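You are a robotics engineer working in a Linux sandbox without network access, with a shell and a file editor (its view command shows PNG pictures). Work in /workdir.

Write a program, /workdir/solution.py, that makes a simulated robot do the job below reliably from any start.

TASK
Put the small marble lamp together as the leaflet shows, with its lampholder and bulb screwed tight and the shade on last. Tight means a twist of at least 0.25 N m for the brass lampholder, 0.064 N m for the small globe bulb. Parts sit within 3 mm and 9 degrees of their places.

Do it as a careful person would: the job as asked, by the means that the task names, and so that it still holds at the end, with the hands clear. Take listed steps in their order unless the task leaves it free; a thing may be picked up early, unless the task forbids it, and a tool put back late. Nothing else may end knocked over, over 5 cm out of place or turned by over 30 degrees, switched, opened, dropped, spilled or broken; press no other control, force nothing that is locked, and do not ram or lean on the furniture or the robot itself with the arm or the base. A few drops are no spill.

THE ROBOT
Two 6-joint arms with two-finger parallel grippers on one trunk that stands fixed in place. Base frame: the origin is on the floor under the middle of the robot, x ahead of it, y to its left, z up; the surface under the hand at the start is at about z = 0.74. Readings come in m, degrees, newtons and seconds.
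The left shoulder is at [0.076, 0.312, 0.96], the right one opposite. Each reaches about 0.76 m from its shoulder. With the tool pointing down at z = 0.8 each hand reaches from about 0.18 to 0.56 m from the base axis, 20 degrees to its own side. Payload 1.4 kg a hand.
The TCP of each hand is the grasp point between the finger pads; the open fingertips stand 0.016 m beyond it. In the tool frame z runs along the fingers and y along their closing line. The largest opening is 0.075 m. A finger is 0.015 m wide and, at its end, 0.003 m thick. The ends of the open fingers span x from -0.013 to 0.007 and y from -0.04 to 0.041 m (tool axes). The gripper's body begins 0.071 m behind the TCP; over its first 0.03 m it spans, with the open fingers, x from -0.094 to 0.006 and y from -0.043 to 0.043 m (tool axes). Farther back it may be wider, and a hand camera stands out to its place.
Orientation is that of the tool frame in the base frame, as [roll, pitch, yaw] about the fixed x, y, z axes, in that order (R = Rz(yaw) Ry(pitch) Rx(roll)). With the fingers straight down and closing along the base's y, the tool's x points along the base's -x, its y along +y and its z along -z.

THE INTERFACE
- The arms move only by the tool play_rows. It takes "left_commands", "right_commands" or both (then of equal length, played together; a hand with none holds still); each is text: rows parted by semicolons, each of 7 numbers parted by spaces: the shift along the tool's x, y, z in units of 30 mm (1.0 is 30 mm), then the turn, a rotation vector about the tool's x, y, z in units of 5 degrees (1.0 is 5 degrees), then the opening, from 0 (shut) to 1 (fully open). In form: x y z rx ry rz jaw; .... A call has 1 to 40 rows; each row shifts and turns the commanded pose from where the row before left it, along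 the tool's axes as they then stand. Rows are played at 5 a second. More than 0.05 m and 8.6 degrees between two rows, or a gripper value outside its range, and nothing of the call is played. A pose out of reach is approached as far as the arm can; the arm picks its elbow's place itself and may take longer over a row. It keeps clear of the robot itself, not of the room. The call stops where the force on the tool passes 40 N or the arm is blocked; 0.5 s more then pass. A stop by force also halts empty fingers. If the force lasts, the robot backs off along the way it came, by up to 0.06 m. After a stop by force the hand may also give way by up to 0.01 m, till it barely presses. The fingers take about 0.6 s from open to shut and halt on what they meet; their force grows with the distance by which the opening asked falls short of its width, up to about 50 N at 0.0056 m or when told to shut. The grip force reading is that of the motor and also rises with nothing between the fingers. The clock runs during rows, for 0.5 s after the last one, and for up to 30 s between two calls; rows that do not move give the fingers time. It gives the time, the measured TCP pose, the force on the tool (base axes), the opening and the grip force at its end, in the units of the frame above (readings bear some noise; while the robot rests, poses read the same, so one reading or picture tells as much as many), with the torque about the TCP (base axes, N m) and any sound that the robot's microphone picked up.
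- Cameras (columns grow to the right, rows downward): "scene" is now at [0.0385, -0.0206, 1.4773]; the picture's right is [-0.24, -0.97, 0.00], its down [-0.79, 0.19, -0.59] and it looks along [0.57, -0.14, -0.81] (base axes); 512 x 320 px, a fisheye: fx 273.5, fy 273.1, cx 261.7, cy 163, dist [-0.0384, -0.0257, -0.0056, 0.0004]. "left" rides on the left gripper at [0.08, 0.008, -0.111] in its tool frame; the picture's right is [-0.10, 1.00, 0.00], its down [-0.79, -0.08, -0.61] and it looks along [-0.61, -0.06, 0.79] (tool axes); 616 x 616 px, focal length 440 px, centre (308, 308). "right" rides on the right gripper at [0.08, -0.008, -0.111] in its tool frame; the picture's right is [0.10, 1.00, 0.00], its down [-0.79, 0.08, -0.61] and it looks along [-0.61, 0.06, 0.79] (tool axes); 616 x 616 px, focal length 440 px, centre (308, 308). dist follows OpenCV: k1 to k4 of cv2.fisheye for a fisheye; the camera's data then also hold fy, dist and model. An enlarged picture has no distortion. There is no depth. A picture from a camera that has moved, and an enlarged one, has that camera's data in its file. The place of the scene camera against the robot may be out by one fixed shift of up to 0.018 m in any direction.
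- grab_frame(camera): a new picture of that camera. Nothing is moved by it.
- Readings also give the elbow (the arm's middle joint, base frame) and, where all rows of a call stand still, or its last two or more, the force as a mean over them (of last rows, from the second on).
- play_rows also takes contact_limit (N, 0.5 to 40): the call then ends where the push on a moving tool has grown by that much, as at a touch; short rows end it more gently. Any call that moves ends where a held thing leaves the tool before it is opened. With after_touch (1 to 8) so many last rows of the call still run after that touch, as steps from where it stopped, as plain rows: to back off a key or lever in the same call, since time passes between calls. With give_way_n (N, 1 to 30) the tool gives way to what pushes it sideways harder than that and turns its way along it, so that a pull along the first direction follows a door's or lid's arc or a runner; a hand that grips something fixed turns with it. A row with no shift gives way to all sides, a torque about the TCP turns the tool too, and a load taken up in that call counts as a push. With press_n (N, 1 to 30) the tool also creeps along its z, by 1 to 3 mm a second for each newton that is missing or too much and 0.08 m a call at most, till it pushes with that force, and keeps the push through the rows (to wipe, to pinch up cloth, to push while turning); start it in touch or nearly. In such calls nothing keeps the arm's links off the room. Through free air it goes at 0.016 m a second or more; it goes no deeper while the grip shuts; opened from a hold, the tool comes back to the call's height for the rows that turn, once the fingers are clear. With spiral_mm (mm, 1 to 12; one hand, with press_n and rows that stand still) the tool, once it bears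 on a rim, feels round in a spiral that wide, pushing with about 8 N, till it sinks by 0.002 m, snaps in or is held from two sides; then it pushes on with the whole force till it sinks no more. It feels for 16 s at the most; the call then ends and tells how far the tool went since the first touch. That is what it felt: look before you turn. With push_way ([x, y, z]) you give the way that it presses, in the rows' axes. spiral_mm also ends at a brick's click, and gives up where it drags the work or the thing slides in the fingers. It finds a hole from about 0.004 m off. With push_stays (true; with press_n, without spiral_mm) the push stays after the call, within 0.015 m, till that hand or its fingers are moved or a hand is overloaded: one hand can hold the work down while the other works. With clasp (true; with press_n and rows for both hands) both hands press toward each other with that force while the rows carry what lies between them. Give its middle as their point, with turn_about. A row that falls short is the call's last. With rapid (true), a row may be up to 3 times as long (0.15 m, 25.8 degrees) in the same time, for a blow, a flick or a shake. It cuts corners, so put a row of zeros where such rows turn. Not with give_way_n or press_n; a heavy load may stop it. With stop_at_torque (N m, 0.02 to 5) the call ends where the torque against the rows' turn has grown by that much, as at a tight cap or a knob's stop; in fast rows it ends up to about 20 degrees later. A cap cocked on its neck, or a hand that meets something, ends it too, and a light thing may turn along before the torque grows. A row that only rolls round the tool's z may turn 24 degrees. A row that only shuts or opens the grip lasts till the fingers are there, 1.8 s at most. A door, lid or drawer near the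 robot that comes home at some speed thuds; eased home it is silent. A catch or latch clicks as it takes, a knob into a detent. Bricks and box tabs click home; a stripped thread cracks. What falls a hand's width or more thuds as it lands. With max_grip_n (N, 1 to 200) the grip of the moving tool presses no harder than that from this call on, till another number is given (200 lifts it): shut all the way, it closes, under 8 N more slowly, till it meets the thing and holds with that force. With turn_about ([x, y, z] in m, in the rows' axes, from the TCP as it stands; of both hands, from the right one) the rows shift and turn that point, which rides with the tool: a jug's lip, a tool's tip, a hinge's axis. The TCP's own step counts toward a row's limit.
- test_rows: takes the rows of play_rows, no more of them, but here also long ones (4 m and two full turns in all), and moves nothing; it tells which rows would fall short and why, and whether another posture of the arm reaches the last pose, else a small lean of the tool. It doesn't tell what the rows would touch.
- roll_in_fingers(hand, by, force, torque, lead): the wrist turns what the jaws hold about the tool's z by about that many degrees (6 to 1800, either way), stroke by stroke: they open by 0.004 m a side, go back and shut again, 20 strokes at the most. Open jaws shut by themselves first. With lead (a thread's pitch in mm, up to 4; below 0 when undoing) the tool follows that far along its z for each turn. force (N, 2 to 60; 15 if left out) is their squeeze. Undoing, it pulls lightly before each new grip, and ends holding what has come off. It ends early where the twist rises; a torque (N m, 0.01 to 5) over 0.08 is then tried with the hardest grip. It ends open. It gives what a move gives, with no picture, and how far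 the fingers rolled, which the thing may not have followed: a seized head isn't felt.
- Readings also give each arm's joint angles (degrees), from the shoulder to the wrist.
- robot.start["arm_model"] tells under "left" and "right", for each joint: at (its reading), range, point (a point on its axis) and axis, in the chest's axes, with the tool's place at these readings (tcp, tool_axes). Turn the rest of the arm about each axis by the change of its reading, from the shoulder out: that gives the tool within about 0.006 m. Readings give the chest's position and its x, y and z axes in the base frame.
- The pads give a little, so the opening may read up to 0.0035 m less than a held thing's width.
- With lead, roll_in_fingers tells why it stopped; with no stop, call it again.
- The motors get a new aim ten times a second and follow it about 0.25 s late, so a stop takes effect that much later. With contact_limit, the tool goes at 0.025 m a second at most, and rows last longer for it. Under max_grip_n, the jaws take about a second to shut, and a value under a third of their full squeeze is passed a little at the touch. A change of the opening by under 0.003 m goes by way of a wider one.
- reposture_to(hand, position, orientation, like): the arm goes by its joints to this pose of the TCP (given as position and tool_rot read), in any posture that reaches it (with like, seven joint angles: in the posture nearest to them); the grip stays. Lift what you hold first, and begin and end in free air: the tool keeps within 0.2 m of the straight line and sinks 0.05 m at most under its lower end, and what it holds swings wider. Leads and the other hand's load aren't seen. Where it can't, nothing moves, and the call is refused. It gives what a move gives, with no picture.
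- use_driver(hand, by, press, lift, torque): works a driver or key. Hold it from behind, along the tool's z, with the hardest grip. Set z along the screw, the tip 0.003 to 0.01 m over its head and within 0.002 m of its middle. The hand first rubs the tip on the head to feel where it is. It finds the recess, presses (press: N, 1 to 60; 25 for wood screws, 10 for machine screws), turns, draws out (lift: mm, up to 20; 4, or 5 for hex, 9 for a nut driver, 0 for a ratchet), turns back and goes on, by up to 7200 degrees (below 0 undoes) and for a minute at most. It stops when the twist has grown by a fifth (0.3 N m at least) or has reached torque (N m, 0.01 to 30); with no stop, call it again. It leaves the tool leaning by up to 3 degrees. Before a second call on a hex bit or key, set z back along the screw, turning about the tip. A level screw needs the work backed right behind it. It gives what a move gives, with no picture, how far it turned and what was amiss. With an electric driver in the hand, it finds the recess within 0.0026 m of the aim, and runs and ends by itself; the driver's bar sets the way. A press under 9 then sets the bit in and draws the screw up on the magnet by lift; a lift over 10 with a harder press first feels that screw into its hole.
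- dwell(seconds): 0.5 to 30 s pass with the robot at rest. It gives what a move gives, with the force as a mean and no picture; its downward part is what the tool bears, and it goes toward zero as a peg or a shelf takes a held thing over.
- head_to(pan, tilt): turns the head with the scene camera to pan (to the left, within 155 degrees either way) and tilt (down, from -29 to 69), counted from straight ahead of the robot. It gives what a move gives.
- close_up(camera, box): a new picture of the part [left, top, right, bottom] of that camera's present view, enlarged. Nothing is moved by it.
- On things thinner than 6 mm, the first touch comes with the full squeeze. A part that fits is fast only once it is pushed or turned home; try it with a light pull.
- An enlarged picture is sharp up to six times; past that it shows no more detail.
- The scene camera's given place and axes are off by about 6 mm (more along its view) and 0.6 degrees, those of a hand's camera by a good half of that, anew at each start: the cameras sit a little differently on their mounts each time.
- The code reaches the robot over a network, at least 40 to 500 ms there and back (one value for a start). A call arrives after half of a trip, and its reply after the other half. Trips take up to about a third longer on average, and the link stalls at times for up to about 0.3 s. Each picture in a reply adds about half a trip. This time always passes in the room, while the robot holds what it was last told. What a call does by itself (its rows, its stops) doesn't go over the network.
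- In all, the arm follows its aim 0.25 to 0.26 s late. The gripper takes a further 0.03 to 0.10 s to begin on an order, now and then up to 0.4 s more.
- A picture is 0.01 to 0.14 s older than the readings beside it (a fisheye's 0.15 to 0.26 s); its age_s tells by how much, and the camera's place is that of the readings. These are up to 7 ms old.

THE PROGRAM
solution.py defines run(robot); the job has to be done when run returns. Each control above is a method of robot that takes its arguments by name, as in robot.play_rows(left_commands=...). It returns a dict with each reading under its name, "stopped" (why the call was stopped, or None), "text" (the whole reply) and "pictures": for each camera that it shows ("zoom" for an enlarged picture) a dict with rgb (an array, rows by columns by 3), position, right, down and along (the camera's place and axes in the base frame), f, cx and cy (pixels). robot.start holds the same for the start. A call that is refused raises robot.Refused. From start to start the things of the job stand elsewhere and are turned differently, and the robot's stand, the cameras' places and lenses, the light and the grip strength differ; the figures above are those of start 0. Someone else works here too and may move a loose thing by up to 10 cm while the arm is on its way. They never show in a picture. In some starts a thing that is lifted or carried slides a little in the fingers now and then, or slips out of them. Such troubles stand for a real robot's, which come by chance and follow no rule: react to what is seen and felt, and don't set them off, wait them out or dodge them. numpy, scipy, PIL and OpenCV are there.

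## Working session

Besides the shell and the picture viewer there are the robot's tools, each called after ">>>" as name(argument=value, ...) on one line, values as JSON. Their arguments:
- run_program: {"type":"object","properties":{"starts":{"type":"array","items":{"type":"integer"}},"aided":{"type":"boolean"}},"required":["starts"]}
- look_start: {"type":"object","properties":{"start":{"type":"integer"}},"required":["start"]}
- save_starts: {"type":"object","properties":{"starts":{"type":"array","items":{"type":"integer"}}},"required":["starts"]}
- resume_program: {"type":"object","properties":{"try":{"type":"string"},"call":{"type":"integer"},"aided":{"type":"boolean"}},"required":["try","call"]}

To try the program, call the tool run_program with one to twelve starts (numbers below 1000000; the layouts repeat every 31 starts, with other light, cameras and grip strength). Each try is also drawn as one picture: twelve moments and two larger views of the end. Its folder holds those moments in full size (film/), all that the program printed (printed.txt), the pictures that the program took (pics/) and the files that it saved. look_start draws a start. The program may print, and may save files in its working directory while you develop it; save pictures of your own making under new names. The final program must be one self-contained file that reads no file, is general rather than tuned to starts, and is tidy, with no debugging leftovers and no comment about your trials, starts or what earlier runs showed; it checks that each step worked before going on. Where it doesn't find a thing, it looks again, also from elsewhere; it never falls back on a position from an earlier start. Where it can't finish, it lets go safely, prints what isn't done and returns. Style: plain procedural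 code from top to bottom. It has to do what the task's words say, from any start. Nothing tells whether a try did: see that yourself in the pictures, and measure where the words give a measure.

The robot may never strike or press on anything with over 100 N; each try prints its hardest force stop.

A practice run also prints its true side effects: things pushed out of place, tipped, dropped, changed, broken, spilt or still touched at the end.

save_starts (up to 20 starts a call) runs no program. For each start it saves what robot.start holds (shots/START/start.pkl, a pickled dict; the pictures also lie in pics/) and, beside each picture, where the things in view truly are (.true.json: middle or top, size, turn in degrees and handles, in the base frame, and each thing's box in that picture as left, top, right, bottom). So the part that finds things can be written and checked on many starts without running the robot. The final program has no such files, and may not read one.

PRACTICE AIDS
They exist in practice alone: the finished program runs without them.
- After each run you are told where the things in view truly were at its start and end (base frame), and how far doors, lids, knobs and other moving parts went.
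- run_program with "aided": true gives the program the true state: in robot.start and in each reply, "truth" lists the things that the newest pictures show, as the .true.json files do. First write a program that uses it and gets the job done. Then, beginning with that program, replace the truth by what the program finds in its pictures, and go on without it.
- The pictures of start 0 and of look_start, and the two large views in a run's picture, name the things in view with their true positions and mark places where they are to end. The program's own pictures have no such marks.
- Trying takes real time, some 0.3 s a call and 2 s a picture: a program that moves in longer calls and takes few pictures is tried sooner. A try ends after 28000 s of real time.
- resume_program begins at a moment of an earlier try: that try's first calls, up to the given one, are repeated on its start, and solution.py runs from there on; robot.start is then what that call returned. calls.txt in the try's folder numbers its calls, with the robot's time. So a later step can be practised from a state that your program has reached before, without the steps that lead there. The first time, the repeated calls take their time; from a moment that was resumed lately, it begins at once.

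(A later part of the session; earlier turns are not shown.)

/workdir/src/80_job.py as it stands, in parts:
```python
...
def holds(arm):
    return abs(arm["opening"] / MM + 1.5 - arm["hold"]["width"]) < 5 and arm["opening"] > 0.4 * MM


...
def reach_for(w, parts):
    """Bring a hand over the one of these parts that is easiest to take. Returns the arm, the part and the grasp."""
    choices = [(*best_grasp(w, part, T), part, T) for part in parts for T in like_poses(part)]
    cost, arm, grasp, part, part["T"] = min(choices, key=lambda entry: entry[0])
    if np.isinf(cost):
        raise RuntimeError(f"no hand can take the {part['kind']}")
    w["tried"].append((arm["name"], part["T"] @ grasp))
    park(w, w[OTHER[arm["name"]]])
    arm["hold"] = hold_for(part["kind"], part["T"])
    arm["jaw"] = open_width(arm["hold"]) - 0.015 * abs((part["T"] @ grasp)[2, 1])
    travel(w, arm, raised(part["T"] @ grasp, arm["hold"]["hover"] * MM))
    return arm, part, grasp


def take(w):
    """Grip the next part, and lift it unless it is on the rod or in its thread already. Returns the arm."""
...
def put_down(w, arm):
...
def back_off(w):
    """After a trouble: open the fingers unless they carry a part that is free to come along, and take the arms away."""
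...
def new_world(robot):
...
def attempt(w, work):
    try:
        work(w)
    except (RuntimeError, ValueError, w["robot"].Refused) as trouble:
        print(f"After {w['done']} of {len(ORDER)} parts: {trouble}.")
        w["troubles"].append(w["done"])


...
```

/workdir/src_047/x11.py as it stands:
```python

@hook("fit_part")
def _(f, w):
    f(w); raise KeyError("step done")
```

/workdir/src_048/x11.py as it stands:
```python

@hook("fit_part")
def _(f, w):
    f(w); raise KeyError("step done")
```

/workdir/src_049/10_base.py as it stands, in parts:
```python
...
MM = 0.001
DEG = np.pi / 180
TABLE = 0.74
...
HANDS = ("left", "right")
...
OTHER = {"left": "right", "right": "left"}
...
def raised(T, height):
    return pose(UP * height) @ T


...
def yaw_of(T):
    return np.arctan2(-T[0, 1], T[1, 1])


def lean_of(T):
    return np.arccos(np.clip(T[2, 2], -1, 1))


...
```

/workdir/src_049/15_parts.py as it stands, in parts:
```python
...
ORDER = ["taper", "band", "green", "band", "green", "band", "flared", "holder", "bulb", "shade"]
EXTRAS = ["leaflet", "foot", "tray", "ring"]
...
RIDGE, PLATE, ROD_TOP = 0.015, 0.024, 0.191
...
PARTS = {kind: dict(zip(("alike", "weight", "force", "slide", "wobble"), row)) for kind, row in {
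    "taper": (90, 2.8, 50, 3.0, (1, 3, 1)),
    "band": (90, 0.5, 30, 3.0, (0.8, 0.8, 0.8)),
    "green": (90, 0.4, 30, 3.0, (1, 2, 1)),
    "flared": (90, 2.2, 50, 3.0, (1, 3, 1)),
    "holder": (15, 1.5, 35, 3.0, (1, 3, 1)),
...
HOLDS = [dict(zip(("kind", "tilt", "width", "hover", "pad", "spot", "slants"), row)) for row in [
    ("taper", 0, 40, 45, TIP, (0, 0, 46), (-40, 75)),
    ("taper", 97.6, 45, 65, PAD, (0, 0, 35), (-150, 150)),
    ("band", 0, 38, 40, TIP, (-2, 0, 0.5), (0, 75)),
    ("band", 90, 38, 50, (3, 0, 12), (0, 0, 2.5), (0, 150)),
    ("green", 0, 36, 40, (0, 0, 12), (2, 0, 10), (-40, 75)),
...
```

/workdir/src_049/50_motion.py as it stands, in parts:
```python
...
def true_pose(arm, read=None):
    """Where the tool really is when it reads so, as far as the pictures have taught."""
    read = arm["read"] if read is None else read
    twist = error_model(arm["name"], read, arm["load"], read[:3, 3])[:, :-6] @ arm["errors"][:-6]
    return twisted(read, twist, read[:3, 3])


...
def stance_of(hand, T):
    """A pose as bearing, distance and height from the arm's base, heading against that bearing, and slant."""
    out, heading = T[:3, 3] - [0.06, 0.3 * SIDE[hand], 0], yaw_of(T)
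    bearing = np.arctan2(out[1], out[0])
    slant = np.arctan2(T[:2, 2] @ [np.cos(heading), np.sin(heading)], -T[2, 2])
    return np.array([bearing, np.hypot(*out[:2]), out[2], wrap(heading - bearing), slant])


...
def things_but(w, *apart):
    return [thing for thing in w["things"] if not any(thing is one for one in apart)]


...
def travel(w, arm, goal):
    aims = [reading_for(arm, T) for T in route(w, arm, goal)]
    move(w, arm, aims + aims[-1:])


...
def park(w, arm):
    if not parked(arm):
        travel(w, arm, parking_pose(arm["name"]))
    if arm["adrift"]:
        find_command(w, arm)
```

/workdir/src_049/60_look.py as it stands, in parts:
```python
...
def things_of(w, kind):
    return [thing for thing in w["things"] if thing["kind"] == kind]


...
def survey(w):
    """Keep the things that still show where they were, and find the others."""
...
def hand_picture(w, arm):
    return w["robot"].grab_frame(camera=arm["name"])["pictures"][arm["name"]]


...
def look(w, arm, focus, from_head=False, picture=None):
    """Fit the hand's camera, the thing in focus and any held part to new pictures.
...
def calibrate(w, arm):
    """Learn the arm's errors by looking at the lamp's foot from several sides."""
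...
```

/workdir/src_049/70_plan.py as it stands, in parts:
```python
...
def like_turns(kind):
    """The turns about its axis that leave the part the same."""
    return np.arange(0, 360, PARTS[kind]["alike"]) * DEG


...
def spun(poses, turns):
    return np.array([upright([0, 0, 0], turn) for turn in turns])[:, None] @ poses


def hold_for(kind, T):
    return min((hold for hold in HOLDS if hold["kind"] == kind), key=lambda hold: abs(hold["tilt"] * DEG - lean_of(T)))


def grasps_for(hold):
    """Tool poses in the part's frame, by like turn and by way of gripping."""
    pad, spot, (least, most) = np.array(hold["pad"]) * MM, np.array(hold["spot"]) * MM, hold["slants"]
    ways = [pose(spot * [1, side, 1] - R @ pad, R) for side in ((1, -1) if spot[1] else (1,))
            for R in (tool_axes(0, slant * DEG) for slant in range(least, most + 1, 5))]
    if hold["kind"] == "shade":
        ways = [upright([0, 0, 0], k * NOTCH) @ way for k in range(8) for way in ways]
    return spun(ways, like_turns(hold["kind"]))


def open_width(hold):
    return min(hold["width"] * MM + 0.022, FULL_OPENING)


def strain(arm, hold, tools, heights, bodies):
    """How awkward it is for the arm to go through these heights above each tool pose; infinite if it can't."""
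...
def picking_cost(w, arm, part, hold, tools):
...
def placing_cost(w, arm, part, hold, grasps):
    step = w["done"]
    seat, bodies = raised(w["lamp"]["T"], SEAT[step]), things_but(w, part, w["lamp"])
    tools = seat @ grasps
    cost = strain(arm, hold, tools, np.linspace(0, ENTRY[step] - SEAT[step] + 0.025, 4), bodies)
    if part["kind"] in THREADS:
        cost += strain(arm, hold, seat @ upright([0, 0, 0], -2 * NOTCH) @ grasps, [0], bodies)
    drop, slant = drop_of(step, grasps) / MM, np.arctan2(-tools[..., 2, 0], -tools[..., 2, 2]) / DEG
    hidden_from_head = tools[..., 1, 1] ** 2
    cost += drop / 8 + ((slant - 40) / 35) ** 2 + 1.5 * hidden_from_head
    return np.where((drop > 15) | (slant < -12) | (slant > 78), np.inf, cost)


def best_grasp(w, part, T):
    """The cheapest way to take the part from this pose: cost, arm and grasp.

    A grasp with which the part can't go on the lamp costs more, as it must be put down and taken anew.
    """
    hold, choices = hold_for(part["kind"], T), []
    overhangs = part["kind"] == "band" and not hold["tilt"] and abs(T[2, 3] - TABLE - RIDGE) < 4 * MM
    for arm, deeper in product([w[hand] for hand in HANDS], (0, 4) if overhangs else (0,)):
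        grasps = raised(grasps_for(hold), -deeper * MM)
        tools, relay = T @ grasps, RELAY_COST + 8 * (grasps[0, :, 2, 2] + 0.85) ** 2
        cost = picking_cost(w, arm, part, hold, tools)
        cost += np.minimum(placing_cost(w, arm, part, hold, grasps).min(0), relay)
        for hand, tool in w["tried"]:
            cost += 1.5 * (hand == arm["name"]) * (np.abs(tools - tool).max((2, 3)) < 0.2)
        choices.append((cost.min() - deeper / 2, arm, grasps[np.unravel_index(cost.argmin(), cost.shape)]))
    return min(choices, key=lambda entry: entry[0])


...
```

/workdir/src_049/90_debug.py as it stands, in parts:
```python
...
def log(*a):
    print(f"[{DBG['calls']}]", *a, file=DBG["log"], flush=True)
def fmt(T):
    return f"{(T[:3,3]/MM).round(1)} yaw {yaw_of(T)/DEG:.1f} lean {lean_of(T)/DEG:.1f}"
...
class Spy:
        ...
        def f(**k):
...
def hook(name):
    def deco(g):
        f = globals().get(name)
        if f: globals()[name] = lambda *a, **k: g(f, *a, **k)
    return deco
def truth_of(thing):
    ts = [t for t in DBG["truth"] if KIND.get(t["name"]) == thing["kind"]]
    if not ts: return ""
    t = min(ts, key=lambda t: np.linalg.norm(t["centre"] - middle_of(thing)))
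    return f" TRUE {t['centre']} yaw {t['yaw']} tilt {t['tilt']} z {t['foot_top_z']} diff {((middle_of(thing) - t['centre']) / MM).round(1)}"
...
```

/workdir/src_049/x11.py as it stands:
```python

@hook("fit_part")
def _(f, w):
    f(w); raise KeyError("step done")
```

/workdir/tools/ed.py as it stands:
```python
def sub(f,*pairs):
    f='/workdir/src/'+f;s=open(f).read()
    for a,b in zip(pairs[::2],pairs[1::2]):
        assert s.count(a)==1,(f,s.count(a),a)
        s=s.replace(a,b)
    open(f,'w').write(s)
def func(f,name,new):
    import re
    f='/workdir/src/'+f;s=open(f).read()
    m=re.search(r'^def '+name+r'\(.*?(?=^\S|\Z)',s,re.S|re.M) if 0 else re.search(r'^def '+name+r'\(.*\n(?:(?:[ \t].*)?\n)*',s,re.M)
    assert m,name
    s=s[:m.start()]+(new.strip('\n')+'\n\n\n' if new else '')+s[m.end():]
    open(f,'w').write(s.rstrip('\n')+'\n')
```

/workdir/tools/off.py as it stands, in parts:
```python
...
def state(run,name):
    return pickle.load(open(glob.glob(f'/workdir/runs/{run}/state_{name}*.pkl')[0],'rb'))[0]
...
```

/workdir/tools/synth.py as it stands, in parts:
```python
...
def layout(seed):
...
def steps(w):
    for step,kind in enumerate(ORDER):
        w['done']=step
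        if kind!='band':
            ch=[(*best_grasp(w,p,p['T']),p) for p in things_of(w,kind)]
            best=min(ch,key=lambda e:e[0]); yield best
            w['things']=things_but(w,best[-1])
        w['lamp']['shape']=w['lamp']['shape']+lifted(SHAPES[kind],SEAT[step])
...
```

```bash
cd /workdir/tools; grep -n "hold_for\|HOLDS\|best_grasp" ../src/[1-9]*.py ../src/x12.py ../src/x11.py
```

```text
../src/15_parts.py:30:HOLDS = [dict(zip(("kind", "tilt", "width", "hover", "pad", "spot", "slants"), row)) for row in [
../src/60_look.py:80:            rests += [(hold["kind"], hold["tilt"]) for hold in HOLDS if hold["tilt"]] + [*product(SLABS, (25, 55))]
../src/60_look.py:121:    for hold, x, y in product(HOLDS, (-0.04, 0, 0.04), (-0.04, 0, 0.04)):
../src/70_plan.py:29:def hold_for(kind, T):
../src/70_plan.py:30:    return min((hold for hold in HOLDS if hold["kind"] == kind), key=lambda hold: abs(hold["tilt"] * DEG - lean_of(T)))
../src/70_plan.py:92:def best_grasp(w, part, T):
../src/70_plan.py:97:    hold, choices = hold_for(part["kind"], T), []
../src/70_plan.py:123:    tilts = [hold["tilt"] for hold in HOLDS if hold["kind"] == part["kind"] and hold["tilt"] <= arm["hold"]["tilt"]]
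../src/70_plan.py:129:            choices.append((cost[i, j] + best_grasp(w, part, spots[i, j])[0] + abs(places[i, 1]), spots[i, j]))
../src/80_job.py:30:    choices = [(*best_grasp(w, part, T), part, T) for part in parts for T in like_poses(part)]
../src/80_job.py:36:    arm["hold"] = hold_for(part["kind"], part["T"])
../src/90_debug.py:114:        for h in HANDS: w[h]["hold"] = w[h].get("hold") or hold_for(ORDER[w["done"]], np.eye(4)); w[h].setdefault("calibrated", True); w[h].setdefault("adrift", False); w[h].setdefault("misread", np.zeros(6))
../src/x12.py:6:@hook("best_grasp")
```

```bash
cd /workdir/tools; cat ../src/x12.py ../src/x11.py; python3 - <<'E'
from ed import *
func('70_plan.py','hold_for','''def holds_for(kind, T):
    """The hold for a part in this pose and, if it is square and upright, the one by two of its corners."""
    hold = min((hold for hold in HOLDS if hold["kind"] == kind), key=lambda hold: abs(hold["tilt"] * DEG - lean_of(T)))
    skews = (0, 45 * DEG) if PARTS[kind]["alike"] == 90 and not hold["tilt"] else (0,)
    return [dict(hold, skew=skew, width=hold["width"] / np.cos(skew)) for skew in skews]
''')
sub('70_plan.py','''    return spun(ways, like_turns(hold["kind"]))''','''    return spun(ways, like_turns(hold["kind"]) + hold["skew"])''',
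'''(drop > 15) | (slant < -12) | (slant > 78), np.inf''','''(drop > 15) | (slant < -12) | (slant > 78) | (hold["skew"] > 0), np.inf''',
'''this pose: cost, arm and grasp.''','''this pose: cost, arm, hold and grasp.''',
'''    hold, choices = hold_for(part["kind"], T), []
    overhangs = part["kind"] == "band" and not hold["tilt"] and abs(T[2, 3] - TABLE - RIDGE) < 4 * MM
    for arm, deeper in product([w[hand] for hand in HANDS], (0, 4) if overhangs else (0,)):
''','''    choices = []
    overhangs = part["kind"] == "band" and lean_of(T) < 45 * DEG and abs(T[2, 3] - TABLE - RIDGE) < 4 * MM
    for arm, hold, deeper in product([w[hand] for hand in HANDS], holds_for(part["kind"], T), {0, 4 * overhangs}):
''',
'''        cost = picking_cost(w, arm, part, hold, tools)
''','''        cost = picking_cost(w, arm, part, hold, tools) + 8 * hold["skew"]
''',
'''deeper / 2, arm, grasps[''','''deeper / 2, arm, hold, grasps[''')
sub('80_job.py','''    cost, arm, grasp, part, part["T"] =''','''    cost, arm, hold, grasp, part, part["T"] =''',
'''    arm["hold"] = hold_for(part["kind"], part["T"])
    arm["jaw"] = open_width(arm["hold"]) - 0.015 * abs((part["T"] @ grasp)[2, 1])
    travel(w, arm, raised(part["T"] @ grasp, arm["hold"]["hover"] * MM))''','''    arm["hold"], arm["jaw"] = hold, open_width(hold) - 0.015 * abs((part["T"] @ grasp)[2, 1])
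    travel(w, arm, raised(part["T"] @ grasp, hold["hover"] * MM))''',
'''    return abs(arm["opening"] / MM + 1.5 - arm["hold"]["width"]) < 5 and arm["opening"] > 0.4 * MM''',
'''    hold = arm["hold"]
    return max(hold["width"] * np.cos(hold["skew"]) - 6.5, 0.4) < arm["opening"] / MM < hold["width"] + 3.5''')
sub('90_debug.py','''w[h].get("hold") or hold_for(ORDER[w["done"]], np.eye(4));''','''{"skew": 0, **(w[h].get("hold") or holds_for(ORDER[w["done"]], np.eye(4))[0])};''')
E
export OMP_NUM_THREADS=1 OPENBLAS_NUM_THREADS=1; python3 synth.py "[50,208,91,152,198,207,25,43,93,191,168,135,87]"
cat > t54.py <<'E'
from off import *
w=state('050_start28','*trouble')
p=things_of(w,'green')[0]
c,arm,h,g=best_grasp(w,p,p['T']); print(c,arm['name'],h,stance_of(arm['name'],p['T']@g)/[DEG,1,1,DEG,DEG])
E
python3 t54.py; ls ../runs/050_start28/state*
```

```text
DROP = {"rng": None, "skip": []}
@hook("slide_on")
def _(f, w, arm, yaw):
    log("LINED UP", arm["hold"]["tilt"], truth_of(arm["held"])); lift(w, arm, 0.015); raise KeyError
@hook("best_grasp")
def _(f, w, part, T):
    c, arm, g = f(w, part, T)
    return (np.inf if any(np.linalg.norm(middle_of(part) - p) < 0.01 for p in DROP["skip"]) else c), arm, g
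def drop(w):
    DROP["skip"] = []
    arm = next((w[h] for h in HANDS if w[h]["held"]), None) or take(w); rng = DROP["rng"]; part = arm["held"]
    DROP["skip"] = [middle_of(p) for p in things_of(w, part["kind"]) if p is not part]
    for _ in range(200):
        a, r, mode = rng.uniform(-np.pi, np.pi), rng.uniform(0.05, 0.1), rng.uniform()
        if mode < 0.45: p = apply(things_of(w, "tray")[0]["T"], [rng.uniform(-0.05, 0.05), rng.uniform(-0.12, 0.12), rng.uniform(0.09, 0.2)])
        elif mode < 0.8: p = w["lamp"]["T"][:3, 3] + [r * np.cos(a), r * np.sin(a), rng.uniform(0.17, 0.24)]
        else: p = middle_of(w["things"][rng.integers(len(w["things"]))]) + [0.4 * r * np.cos(a), 0.4 * r * np.sin(a), 0.15]
        T = pose(p + true_pose(arm)[:3, 3] - middle_of(part), true_pose(arm)[:3, :3])
        if joint_room(arm, T) > 10 * DEG and T[0, 3] > 0.27:
            try: route(w, arm, T); break
            except RuntimeError: pass
    travel(w, arm, T); log("DROP", part["kind"], fmt(part["T"]), f"mode {mode:.2f}")
    set_jaw(w, arm, arm["opening"] + 0.008); set_jaw(w, arm, 0)
def run(robot):
    w = new_world(Spy(robot)); DROP["rng"] = rng = np.random.default_rng(int(robot.start["left_position"][0] * 1e4 + robot.start["pictures"]["scene"]["rgb"].sum()))
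    try:
        back_off(w); survey(w)
        for hand in HANDS[::-1]:
            park(w, w[OTHER[hand]]); calibrate(w, w[hand])
        for step in rng.permutation(STEPS):
            w["done"], w["tried"], w["troubles"] = int(step), [], []
            if ORDER[step] in DROP.setdefault("lost", []): continue
            try: drop(w)
            except RuntimeError as e: log("NO DROP", e); attempt(w, back_off); survey(w); attempt(w, empty_hands); continue
            w["troubles"] = [w["done"]]
            try:
                while len(w["troubles"]) < 8 and w["done"] == step: attempt(w, assemble)
                print("LOST", ORDER[step]); log("LOST", ORDER[step]); DROP["lost"].append(ORDER[step]); attempt(w, back_off)
            except KeyError: log("OK", ORDER[step], len(w["troubles"]))
            DROP["skip"] = []
            attempt(w, empty_hands); attempt(w, back_off); survey(w)
    except Exception:
        log(traceback.format_exc()); print(traceback.format_exc()[-500:])
    log("end")
def missing(w, kind):
    return (EXTRAS + ORDER).count(kind) - len(things_of(w, kind))
def attempt(w, work):
    try: work(w)
    except (RuntimeError, w["robot"].Refused) as trouble: w["troubles"].append(w["done"]); log("attempt:", trouble)
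STEPS = [1, 1, 1, 1, 1, 2, 2, 2]

@hook("fit_part")
def _(f, w):
    f(w); raise KeyError("step done")
50 holder 12.0 right [0.35 0.02] [-0.155 -0.353] [ 0.2   -0.333] 0
50 bulb inf left [0.35 0.02] [-0.169 -0.243] [ 0.186 -0.224] 0
208 flared 18.3 right [ 0.46 -0.13] [0.123 0.027] [ 0.579 -0.1  ] 7
91 flared 18.4 left [ 0.45 -0.03] [0.147 0.016] [ 0.601 -0.015] 5
152 green 18.5 left [ 0.45 -0.03] [0.162 0.051] [0.615 0.017] 4
198 green 13.1 left [0.35 0.02] [-0.167  0.101] [0.188 0.12 ] 16
198 green 49.3 left [0.35 0.02] [-0.167 -0.003] [0.188 0.017] -43
207 green 18.4 right [ 0.45 -0.03] [ 0.124 -0.01 ] [ 0.577 -0.04 ] 3
25 taper 12.0 left [0.46 0.02] [-0.114  0.312] [0.341 0.333] 5
25 green inf left [0.46 0.02] [ 0.141 -0.071] [ 0.596 -0.05 ] -36
43 green 19.8 right [ 0.35 -0.08] [-0.168  0.099] [0.187 0.018] 40
93 green 18.8 left [ 0.46 -0.13] [0.151 0.086] [ 0.607 -0.042] 23
191 taper 18.5 right [ 0.46 -0.13] [ 0.141 -0.006] [ 0.596 -0.133] 6
168 green 18.5 left [ 0.45 -0.03] [0.234 0.451] [0.688 0.42 ] -41
135 green 12.0 left [0.35 0.07] [-0.155  0.306] [0.199 0.378] -6
135 green 16.0 left [0.35 0.07] [-0.167  0.01 ] [0.188 0.081] -35
135 flared 12.0 right [0.35 0.07] [-0.147 -0.399] [ 0.207 -0.327] 38
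87 taper 15.8 left [0.35 0.07] [-0.169 -0.052] [0.186 0.02 ] -37
87 flared 12.1 right [0.35 0.07] [-0.133 -0.397] [ 0.221 -0.325] 19
31.14983511679648 right {'kind': 'green', 'tilt': 0, 'width': np.float64(50.91168824543142), 'hover': 40, 'pad': (0, 0, 12), 'spot': (2, 0, 10), 'slants': (-40, 75), 'skew': 0.7853981633974483} [23.8426  0.6127  0.7598 15.4028 35.    ]
../runs/050_start28/state_140_2.pkl
../runs/050_start28/state_193_3.pkl
../runs/050_start28/state_249_4.pkl
../runs/050_start28/state_249_trouble.pkl
../runs/050_start28/state_261_4.pkl
../runs/050_start28/state_261_trouble.pkl
../runs/050_start28/state_270_4.pkl
../runs/050_start28/state_270_trouble.pkl
../runs/050_start28/state_283_4.pkl
../runs/050_start28/state_283_trouble.pkl
../runs/050_start28/state_295_4.pkl
../runs/050_start28/state_295_trouble.pkl
../runs/050_start28/state_304_4.pkl
../runs/050_start28/state_304_trouble.pkl
../runs/050_start28/state_30_0.pkl
../runs/050_start28/state_317_4.pkl
../runs/050_start28/state_317_trouble.pkl
../runs/050_start28/state_329_4.pkl
../runs/050_start28/state_329_trouble.pkl
../runs/050_start28/state_338_4.pkl
../runs/050_start28/state_338_trouble.pkl
../runs/050_start28/state_351_4.pkl
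../runs/050_start28/state_351_trouble.pkl
../runs/050_start28/state_363_4.pkl
../runs/050_start28/state_363_trouble.pkl
../runs/050_start28/state_372_4.pkl
../runs/050_start28/state_372_trouble.pkl
../runs/050_start28/state_88_1.pkl
```

```bash
cd /workdir/tools; cat > t54.py <<'E'
from synth import *
def show(w,p):
  for h in HANDS:
    arm=w[h]
    for sk in range(0,90,15):
        hold=dict(holds_for(p['kind'],p['T'])[sk>0],skew=sk*DEG); tools=p['T']@grasps_for(hold)
        c=picking_cost(w,arm,p,hold,tools); s=strain(arm,hold,tools,np.linspace(0,.04,3),things_but(w,p))
        if np.isfinite(c.min()):
            i=c.min(1).argmin(); k=np.isfinite(c[i])
            print(h,sk,round(yaw_of(tools[i,0])/DEG),np.arange(-40,76,5)[k],c[i][k].round(1),s[i][k].round(1))
w=state('050_start28','249_trouble');show(w,things_of(w,'green')[0])
for seed in (25,198):
  w=layout(seed);print(seed)
  for c,*_,p in steps(w):
    if c>30: show(w,p)
E
python3 t54.py
```

```text
left 45 -51 [50] [18.] [3.]
right 15 9 [35] [14.2] [14.2]
right 30 24 [35 40 45] [ 2.4  1.  22.9] [ 2.4  1.  12.9]
right 45 39 [35] [12.6] [12.6]
right 75 69 [45 50] [18.5 12.7] [18.5 12.7]
25
left 60 -66 [45] [15.9] [15.9]
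left 75 -51 [45] [13.8] [13.8]
right 30 -6 [35 40 45] [ 1.2  1.1 13. ] [ 1.2  1.1 13. ]
right 75 39 [35] [49.1] [19.1]
198
left 15 -28 [-25 -20 -15 -10] [33.7 28.9 49.3 61.5] [33.7 28.9 29.3 36.5]
left 30 -13 [-20 -15 -10  -5   0] [11.8 20.4 30.6 31.  37.7] [6.8 0.4 0.6 1.  7.7]
left 45 2 [-10  -5   0] [31.5 30.9 35.3] [1.5 0.9 5.3]
left 60 17 [-10  -5   0] [31.1 31.6 47.3] [ 1.1  1.6 17.3]
right 15 -28 [-15 -10] [60.7 64.7] [40.7 39.7]
right 30 -13 [-10  -5   0] [30.9 31.3 44.3] [ 0.9  1.3 14.3]
right 45 2 [-10  -5   0] [31.  31.3 45. ] [ 1.   1.3 15. ]
right 60 17 [-20 -15 -10  -5] [ 6.4 20.6 31.3 39.1] [1.4 0.6 1.3 9.1]
```

```bash
cd /workdir/tools; python3 - <<'E'
from ed import *
sub('70_plan.py','''    """The hold for a part in this pose and, if it is square and upright, the one by two of its corners."""''','''    """The hold for a part in this pose and, if it is square and upright, the skew ones by two of its corners."""''',
'''    skews = (0, 45 * DEG) if PARTS[kind]["alike"] == 90 and not hold["tilt"] else (0,)
    return [dict(hold, skew=skew, width=hold["width"] / np.cos(skew)) for skew in skews]''',
'''    skews = np.array([0, 30, 45, 60] if PARTS[kind]["alike"] == 90 and not hold["tilt"] else [0]) * DEG
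    return [dict(hold, skew=a, side=hold["width"], width=hold["width"] * (np.cos(a) + np.sin(a))) for a in skews]''',
'''8 * hold["skew"]''','''7 * (hold["skew"] > 0)''')
sub('80_job.py','''    hold = arm["hold"]
    return max(hold["width"] * np.cos(hold["skew"]) - 6.5, 0.4) < arm["opening"] / MM < hold["width"] + 3.5''',
'''    return max(arm["hold"]["side"] - 6.5, 0.4) < arm["opening"] / MM < arm["hold"]["width"] + 3.5''')
sub('90_debug.py','''{"skew": 0, **(w[h].get("hold") or holds_for(ORDER[w["done"]], np.eye(4))[0])};''','''{**holds_for(ORDER[w["done"]], np.eye(4))[0], **(w[h].get("hold") or {})};''')
sub('x12.py','c, arm, g = f(w, part, T)','c, *rest = f(w, part, T)','else c), arm, g','else c), *rest')
E
cat > ../src/x13.py <<'E'

FORCE = {"skew": None}
@hook("holds_for")
def _(f, kind, T):
    hs = f(kind, T)
    return [h for h in hs if FORCE["skew"] is None or abs(h["skew"] / DEG - FORCE["skew"]) < 1] or hs
def run(robot):
    w = new_world(Spy(robot))
    try:
        back_off(w); survey(w)
        for hand in HANDS[::-1]:
            park(w, w[OTHER[hand]]); calibrate(w, w[hand])
        for step, skew in product([2, 0, 6, 1], [45, 30, 60]):
            w["done"], w["tried"], w["troubles"], FORCE["skew"] = step, [], [], skew
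            log("==== SKEW", ORDER[step], skew)
            try:
                arm = take(w); part = arm["held"]; FORCE["skew"] = None
                log("GOT", f"{arm['opening']/MM:.1f} of {arm['hold']['width']:.1f} slant {stance_of(arm['name'], true_pose(arm))[4]/DEG:.0f}", fmt(part["T"]))
                put_down(w, arm); hand_picture(w, arm)
                log("PUT", fmt(part["T"]), truth_of(part))
                if not look(w, arm, part): raise RuntimeError("not seen")
            except RuntimeError as e:
                log("FAILED", e); FORCE["skew"] = None; w["troubles"] = [step]
                attempt(w, back_off); survey(w); attempt(w, empty_hands)
    except Exception:
        log(traceback.format_exc()); print(traceback.format_exc()[-500:])
    log("end")
def missing(w, kind):
    return (EXTRAS + ORDER).count(kind) - len(things_of(w, kind))
E
cd ..; tools/build.sh src/x13.py
```

```text
(no output)
```

>>> run_program(starts=[28,29], aided=true)

```text
start 28: the program ran to its end; ended at 915 s after 442 calls; force stops 0; side effects: none; picture: runs/051_start28/film.png
truly, at the start (base frame, m): tall marble taper middle [0.387, 0.384, 0.77], turned 132.0 degrees; brass band middle [0.59, 0.315, 0.757], turned -90.0 degrees; brass band middle [0.59, 0.245, 0.757], turned -90.0 degrees; brass band middle [0.59, 0.175, 0.757], turned -90.0 degrees; green marble block middle [0.462, 0.136, 0.747], turned 0.0 degrees; green marble block middle [0.625, -0.054, 0.747], turned 85.0 degrees; flared marble block middle [0.51, -0.171, 0.765], turned -65.0 degrees; small linen lampshade middle [0.6, -0.386, 0.785], turned 25.0 degrees; brass lampholder middle [0.353, -0.2, 0.759], turned 97.0 degrees; small globe bulb middle [0.342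, -0.347, 0.772], turned -166.0 degrees; marble lamp foot middle [0.505, -0.03, 0.835], turned -90.0 degrees
truly, at the end (base frame, m): brass band middle [0.43, 0.195, 0.742], turned -16.0 degrees; brass band middle [0.59, 0.245, 0.757], turned -90.0 degrees; brass band middle [0.59, 0.175, 0.757], turned -90.0 degrees; green marble block middle [0.36, -0.007, 0.747], turned -13.0 degrees; green marble block middle [0.625, -0.054, 0.747], turned 85.0 degrees; flared marble block middle [0.349, 0.119, 0.761], turned -105.0 degrees; small linen lampshade middle [0.6, -0.386, 0.785], turned 25.0 degrees; brass lampholder middle [0.353, -0.2, 0.759], turned 97.0 degrees; small globe bulb middle [0.342, -0.347, 0.772], turned -166.0 degrees

start 29: the program ran to its end; ended at 666 s after 438 calls; force stops 0; side effects: none; picture: runs/051_start29/film.png
truly, at the start (base frame, m): tall marble taper middle [0.606, 0.115, 0.77], turned -8.0 degrees; brass band middle [0.54, 0.265, 0.757], turned -90.0 degrees; brass band middle [0.54, 0.195, 0.757], turned -90.0 degrees; brass band middle [0.54, 0.125, 0.757], turned -90.0 degrees; green marble block middle [0.419, 0.192, 0.747], turned 62.0 degrees; green marble block middle [0.303, -0.052, 0.747], turned 68.0 degrees; flared marble block middle [0.529, -0.435, 0.765], turned -49.0 degrees; small linen lampshade middle [0.559, -0.264, 0.785], turned -17.0 degrees; brass lampholder middle [0.351, -0.361, 0.759], turned 88.0 degrees; small globe bulb middle [0.442, -0.433, 0.772], turned 38.0 degrees; marble lamp foot middle [0.455, -0.08, 0.835], turned -90.0 degrees
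truly, at the end (base frame, m): tall marble taper middle [0.267, 0.12, 0.77], turned -28.0 degrees; brass band middle [0.429, 0.206, 0.742], turned 75.0 degrees; brass band middle [0.54, 0.195, 0.757], turned -90.0 degrees; brass band middle [0.54, 0.125, 0.757], turned -90.0 degrees; green marble block middle [0.39, 0.082, 0.747], turned 77.0 degrees; green marble block middle [0.301, -0.05, 0.747], turned 39.0 degrees; flared marble block middle [0.317, -0.206, 0.765], turned 94.0 degrees; small linen lampshade middle [0.559, -0.264, 0.785], turned -17.0 degrees; brass lampholder middle [0.351, -0.361, 0.759], turned 88.0 degrees; small globe bulb middle [0.442, -0.433, 0.772], turned 38.0 degrees
```

```bash
cd /workdir; for s in 28 29; do grep -E "SKEW|GOT|PUT|FAILED|held|!!" runs/051_start$s/log.txt | cut -c1-250; done
```

```text
[30] ==== SKEW green 45
[40] GOT 50.1 of 50.9 slant 30 [461.8 135.9 777.6] yaw 0.1 lean 0.3
[43]     held [351.  -38.8 770.9] yaw 74.5 lean 0.2 in hand [-0.1 -0.3 -0.   0.   0.4  0.1] to lamp [-153.8   -9.3   30.9]  TRUE [0.35, -0.04, 0.777] yaw 74.0 tilt 1 z [0.769, 0.784] diff [1.  1.2 0.9]
[54] PUT [350.6 -41.5 740. ] yaw 75.0 lean 0.0  TRUE [0.35, -0.043, 0.747] yaw 75.0 tilt 0 z [0.74, 0.754] diff [0.6 1.5 0. ]
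[55] ==== SKEW green 30
[70] GOT 35.7 of 49.2 slant 30 [351.7 -41.5 778.8] yaw 74.4 lean 0.3
[74]     held [308.4  39.6 772.2] yaw -74.8 lean 0.4 in hand [ 0. -0.  0.  0.  0.  0.] to lamp [-196.2   69.2   32.2]  TRUE [0.321, 0.048, 0.778] yaw -45.0 tilt 4 z [0.77, 0.787] diff [-12.6  -8.4   1.2]
[85] PUT [310.   39.3 740. ] yaw -75.0 lean 0.0  TRUE [0.324, 0.049, 0.747] yaw -45.0 tilt 0 z [0.74, 0.754] diff [-14.   -9.7   0. ]
[86] FAILED not seen
[99] ==== SKEW green 60
[109] GOT 35.6 of 49.2 slant 30 [321.3  50.4 778.3] yaw -45.3 lean 0.3
[112]     held [341.2   1.3 787.4] yaw 14.5 lean 21.3 in hand [ -6.    1.6 -13.1   4.1  20.4  -3.3] to lamp [-163.5   30.8   47.4]  TRUE [0.341, 0.001, 0.778] yaw -13.0 tilt 1 z [0.771, 0.785] diff [ 2.8  0.3 15.9]
[122] PUT [355.6  -5.6 740. ] yaw 15.3 lean 0.0  TRUE [0.36, -0.007, 0.747] yaw -13.0 tilt 0 z [0.74, 0.754] diff [-4.4  1.4  0. ]
[123] FAILED not seen
[136] ==== SKEW taper 45
[152] GOT 56.9 of 56.6 slant -30 [385.9 384.1 776.8] yaw -49.1 lean 0.3
[156]     held [273.7 -80.1 767.6] yaw -74.2 lean 0.7 in hand [-3.1 -0.9  2.2  0.5 -1.2  0. ] to lamp [-231.2  -50.5   27.6]  TRUE [0.272, -0.08, 0.802] yaw 106.0 tilt 0 z [0.771, 0.832] diff [ 1.4 -0.3 -4.4]
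[173]    !! play_rows None heard: thud, thud
[175] PUT [271.1 -90.4 740. ] yaw -75.4 lean 0.0  TRUE [0.115, -0.165, 0.068] yaw -23.0 tilt 98 z [0.038, 0.097] diff [156.1  74.6 702. ]
[176] FAILED not seen
[189] ==== SKEW taper 30
[202] FAILED the taper isn't in sight
[214] ==== SKEW taper 60
[227] FAILED the taper isn't in sight
[239] ==== SKEW flared 45
[255] GOT 69.9 of 70.7 slant 30 [ 509.8 -168.8  779. ] yaw 25.1 lean 0.1
[259]     held [350.2 161.6 772.5] yaw 43.6 lean 2.8 in hand [ 1.7 -0.1 -0.4 -0.3 -2.1  2.2] to lamp [-154.2  191.    32.6]  TRUE [0.351, 0.154, 0.791] yaw -47.0 tilt 2 z [0.765, 0.817] diff [-0.3  6.4  6.5]
[269] PUT [352.  158.3 740. ] yaw 45.1 lean 0.0  TRUE [0.351, 0.154, 0.765] yaw -45.0 tilt 0 z [0.74, 0.79] diff [1.  4.3 0. ]
[270] ==== SKEW flared 30
[283] GOT 51.2 of 68.3 slant -30 [351.1 157.3 778.4] yaw 45.0 lean 0.1
[284]    !! play_rows stopped in row 29 (left hand): the held thing left the tool; the commanded pose is now the measured one stopped in row 29 (left hand): the held thing left the tool; the commanded pose is now the measured one
[284] FAILED the left arm stopped: stopped in row 29 (left hand): the held thing left the tool; the commanded pose is now the measured one
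[297] ==== SKEW flared 60
[315] GOT 48.9 of 47.0 slant -17 [328.8 171.4 795.4] yaw -176.0 lean 82.2
[318]     held [372.7 118.2 789.9] yaw 165.1 lean 81.4 in hand [ 0.2 -0.1  0.7 -0.5 -0.1  0.3] to lamp [-131.8  147.6   49.9]  TRUE [0.348, 0.123, 0.793] yaw -105.0 tilt 81 z [0.764, 0.822] diff [0.8 1.5 0.6]
[329] PUT [372.8 114.2 757.8] yaw 165.1 lean 82.0  TRUE [0.349, 0.119, 0.761] yaw -105.0 tilt 82 z [0.733, 0.79] diff [-0.1  1.6  0.3]
[330] ==== SKEW band 45
[344] GOT 52.5 of 53.7 slant 30 [589.3 318.4 790.8] yaw -0.4 lean 0.3
[347]     held [471.6 205.6 772.2] yaw -119.8 lean 1.5 in hand [-0.  -0.2 -1.5 -0.4  0.9  0. ] to lamp [-32.6 234.8  32.3]  TRUE [0.47, 0.204, 0.774] yaw 151.0 tilt 2 z [0.771, 0.778] diff [1.6 1.6 0.7]
[358] PUT [472.8 200.9 740. ] yaw -119.6 lean 0.0  TRUE [0.471, 0.198, 0.742] yaw 151.0 tilt 0 z [0.74, 0.745] diff [1.8 2.9 0.5]
[359] ==== SKEW band 30
[374] GOT 37.1 of 51.9 slant 30 [469.4 199.7 777.6] yaw -119.5 lean 0.2
[377]     held [468.9 200.8 772.3] yaw -120.0 lean 0.1 in hand [-0. -0. -0.  0.  0.  0.] to lamp [-35.4 230.   32.4]  TRUE [0.466, 0.187, 0.775] yaw 180.0 tilt 1 z [0.772, 0.778] diff [ 2.9 13.8 -0.2]
[387] PUT [471.4 202.1 740. ] yaw -119.9 lean 0.0  TRUE [0.469, 0.188, 0.742] yaw 180.0 tilt 0 z [0.74, 0.745] diff [ 2.4 14.1  0.5]
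[388] FAILED not seen
[400] ==== SKEW band 60
[413] GOT 37.1 of 51.9 slant 30 [469.4 190.  775.7] yaw -0.0 lean 0.7
[417]     held [430.8 200.7 771.5] yaw -164.9 lean 0.4 in hand [0. 0. 0. 0. 0. 0.] to lamp [-73.5 230.   31.5]  TRUE [0.43, 0.195, 0.773] yaw -15.0 tilt 0 z [0.77, 0.776] diff [0.8 5.7 1. ]
[428] PUT [431.2 199.2 740. ] yaw -165.2 lean 0.0  TRUE [0.43, 0.195, 0.742] yaw -16.0 tilt 0 z [0.74, 0.745] diff [1.2 4.2 0.5]
[429] FAILED not seen
[30] ==== SKEW green 45
[45] GOT 49.9 of 50.9 slant 29 [420.5 189.8 777.8] yaw -28.3 lean 0.4
[48]     held [349.6  82.3 768.8] yaw -29.7 lean 0.8 in hand [-0.3 -0.8  0.4  0.3  0.7 -0.1] to lamp [-106.6  164.    28.8]  TRUE [0.348, 0.086, 0.777] yaw 60.0 tilt 1 z [0.77, 0.784] diff [ 1.7 -3.7 -1.2]
[59] PUT [350.2  79.4 740. ] yaw -30.1 lean 0.0  TRUE [0.348, 0.082, 0.747] yaw 60.0 tilt 0 z [0.74, 0.754] diff [ 2.2 -2.6  0. ]
[60] ==== SKEW green 30
[71] GOT 48.4 of 49.2 slant 30 [348.1  81.5 777.9] yaw -29.9 lean 0.3
[74]     held [389.4  78.3 771. ] yaw -15.3 lean 1.0 in hand [-0.7  0.   0.7 -0.3  0.5 -0.1] to lamp [-66.7 160.4  31. ]  TRUE [0.387, 0.082, 0.778] yaw 75.0 tilt 0 z [0.771, 0.785] diff [ 2.3 -3.8 -0. ]
[84] PUT [391.4  78.3 740. ] yaw -14.7 lean 0.0  TRUE [0.39, 0.082, 0.747] yaw 77.0 tilt 0 z [0.74, 0.754] diff [ 1.4 -3.7  0. ]
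[85] ==== SKEW green 60
[99]    !! play_rows stopped in row 2 (left hand): the held thing left the tool; the commanded pose is now the measured one stopped in row 2 (left hand): the held thing left the tool; the commanded pose is now the measured one
[99] FAILED the left arm stopped: stopped in row 2 (left hand): the held thing left the tool; the commanded pose is now the measured one
[114] ==== SKEW taper 45
[129] GOT 52.4 of 56.6 slant 40 [608.5 113.5 773.6] yaw -8.7 lean 0.6
[132]     held [348.3 199.7 769.2] yaw -2.1 lean 1.7 in hand [ 2.6  0.4 -1.2  1.7 -1.7  0.9] to lamp [-109.1  281.4   29.2]  TRUE [0.346, 0.202, 0.798] yaw -2.0 tilt 2 z [0.767, 0.83] diff [ 2.  -1.5  1.2]
[143] PUT [355.4 197.4 740. ] yaw -0.3 lean 0.0  TRUE [0.352, 0.2, 0.77] yaw 0.0 tilt 0 z [0.74, 0.8] diff [ 3.4 -2.6  0. ]
[144] ==== SKEW taper 30
[159] GOT 38.7 of 54.6 slant 30 [352.9 198.4 777.5] yaw -0.6 lean 0.4
[162]     held [ 270.9 -195.8  770.1] yaw 5.9 lean 0.5 in hand [  2.3   0.8  -0.2  -9.9  -0.1 -18.3] to lamp [-182.2 -114.9   30.1]  TRUE [0.274, -0.194, 0.799] yaw 11.0 tilt 0 z [0.769, 0.83] diff [-2.8 -1.7  1.1]
[178] PUT [ 271.4 -206.   740. ] yaw -15.2 lean 0.0  TRUE [0.275, -0.204, 0.77] yaw -9.0 tilt 0 z [0.74, 0.8] diff [-3.6 -2.   0. ]
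[179] ==== SKEW taper 60
[191] GOT 40.6 of 54.6 slant -26 [ 271.6 -206.4  778.3] yaw -10.1 lean 0.1
[194]     held [273.  119.6 768.8] yaw 0.2 lean 1.0 in hand [-0. -0.  0.  0.  0.  0.] to lamp [-183.6  200.5   28.8]  TRUE [0.27, 0.119, 0.796] yaw -28.0 tilt 1 z [0.766, 0.827] diff [2.5 0.5 2.8]
[206] PUT [271.5 119.3 740. ] yaw -0.1 lean 0.0  TRUE [0.267, 0.12, 0.77] yaw -28.0 tilt 0 z [0.74, 0.8] diff [ 4.5 -0.7  0. ]
[207] FAILED not seen
[220] ==== SKEW flared 45
[236] GOT 69.9 of 70.7 slant 30 [ 526.8 -439.8  776.5] yaw 40.7 lean 0.2
[239]     held [ 309.9 -202.9  768.8] yaw 119.6 lean 0.6 in hand [-0.7 -0.1 -0.8  0.3  0.1 -0. ] to lamp [-143.2 -121.6   28.8]  TRUE [0.312, -0.201, 0.793] yaw 31.0 tilt 1 z [0.768, 0.819] diff [-2.4 -1.9  0.8]
[250] PUT [ 310.7 -200.4  740. ] yaw 120.2 lean 0.0  TRUE [0.313, -0.198, 0.765] yaw 31.0 tilt 0 z [0.74, 0.79] diff [-2.3 -2.4  0. ]
[251] ==== SKEW flared 30
[263] GOT 49.6 of 68.3 slant 30 [ 310.5 -199.6  779.9] yaw 120.5 lean 0.2
[266]     held [ 270.1 -200.9  769.3] yaw 165.1 lean 0.3 in hand [-0.  0. -0.  0.  0.  0.] to lamp [-183.  -120.    29.3]  TRUE [0.275, -0.213, 0.794] yaw 103.0 tilt 2 z [0.768, 0.82] diff [-5.  12.1  0.3]
[277] PUT [ 268.3 -197.7  740. ] yaw 164.7 lean 0.0  TRUE [0.273, -0.211, 0.765] yaw 104.0 tilt 0 z [0.74, 0.79] diff [-4.7 13.3  0. ]
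[278] FAILED not seen
[290] ==== SKEW flared 60
[300] GOT 49.8 of 68.3 slant -30 [ 270.3 -212.7  776.4] yaw 13.0 lean 0.1
[303]     held [ 309.7 -200.2  769.6] yaw 29.4 lean 0.3 in hand [0. 0. 0. 0. 0. 0.] to lamp [-143.4 -118.9   29.6]  TRUE [0.315, -0.207, 0.795] yaw 93.0 tilt 1 z [0.769, 0.82] diff [-5.3  6.7 -0.4]
[314] PUT [ 311.  -200.6  740. ] yaw 30.4 lean 0.0  TRUE [0.317, -0.206, 0.765] yaw 94.0 tilt 0 z [0.74, 0.79] diff [-6.   5.4  0. ]
[315] FAILED not seen
[327] ==== SKEW band 45
[342] GOT 52.9 of 53.7 slant 30 [543.3 262.6 792.4] yaw -0.5 lean 0.3
[345]     held [431.1 202.2 770.6] yaw -59.3 lean 1.6 in hand [ 0.7 -0.9 -1.  -0.8  0.8 -0.3] to lamp [-26.4 284.8  30.6]  TRUE [0.429, 0.204, 0.773] yaw -149.0 tilt 1 z [0.77, 0.776] diff [ 2.  -1.8  0.1]
[356] PUT [433.1 199.8 740. ] yaw -60.0 lean 0.0  TRUE [0.432, 0.203, 0.742] yaw -150.0 tilt 0 z [0.74, 0.745] diff [ 1.1 -3.2  0.5]
[357] ==== SKEW band 30
[371] GOT 37.1 of 51.9 slant 30 [433.7 202.2 777. ] yaw -60.7 lean 0.3
[374]     held [429.9 200.3 770. ] yaw 180.0 lean 0.4 in hand [-0.  0.  0.  0.  0.  0.] to lamp [-27.5 282.9  30. ]  TRUE [0.435, 0.194, 0.772] yaw 122.0 tilt 1 z [0.769, 0.775] diff [-5.1  6.3  0.5]
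[384] PUT [430.3 200.  740. ] yaw 180.0 lean 0.0  TRUE [0.435, 0.193, 0.742] yaw 122.0 tilt 0 z [0.74, 0.745] diff [-4.7  7.   0.5]
[385] FAILED not seen
[397] ==== SKEW band 60
[411] GOT 37.0 of 51.9 slant 30 [436.1 191.2 776. ] yaw 31.3 lean 0.4
[414]     held [429.2 198.2 769.2] yaw 14.9 lean 0.1 in hand [ 0. -0.  0.  0.  0.  0.] to lamp [-28.2 280.8  29.2]  TRUE [0.428, 0.205, 0.771] yaw 75.0 tilt 0 z [0.769, 0.774] diff [ 1.2 -6.8  0.7]
[425] PUT [430.7 199.7 740. ] yaw 14.9 lean 0.0  TRUE [0.429, 0.206, 0.742] yaw 75.0 tilt 0 z [0.74, 0.745] diff [ 1.7 -6.3  0.5]
[426] FAILED not seen
```

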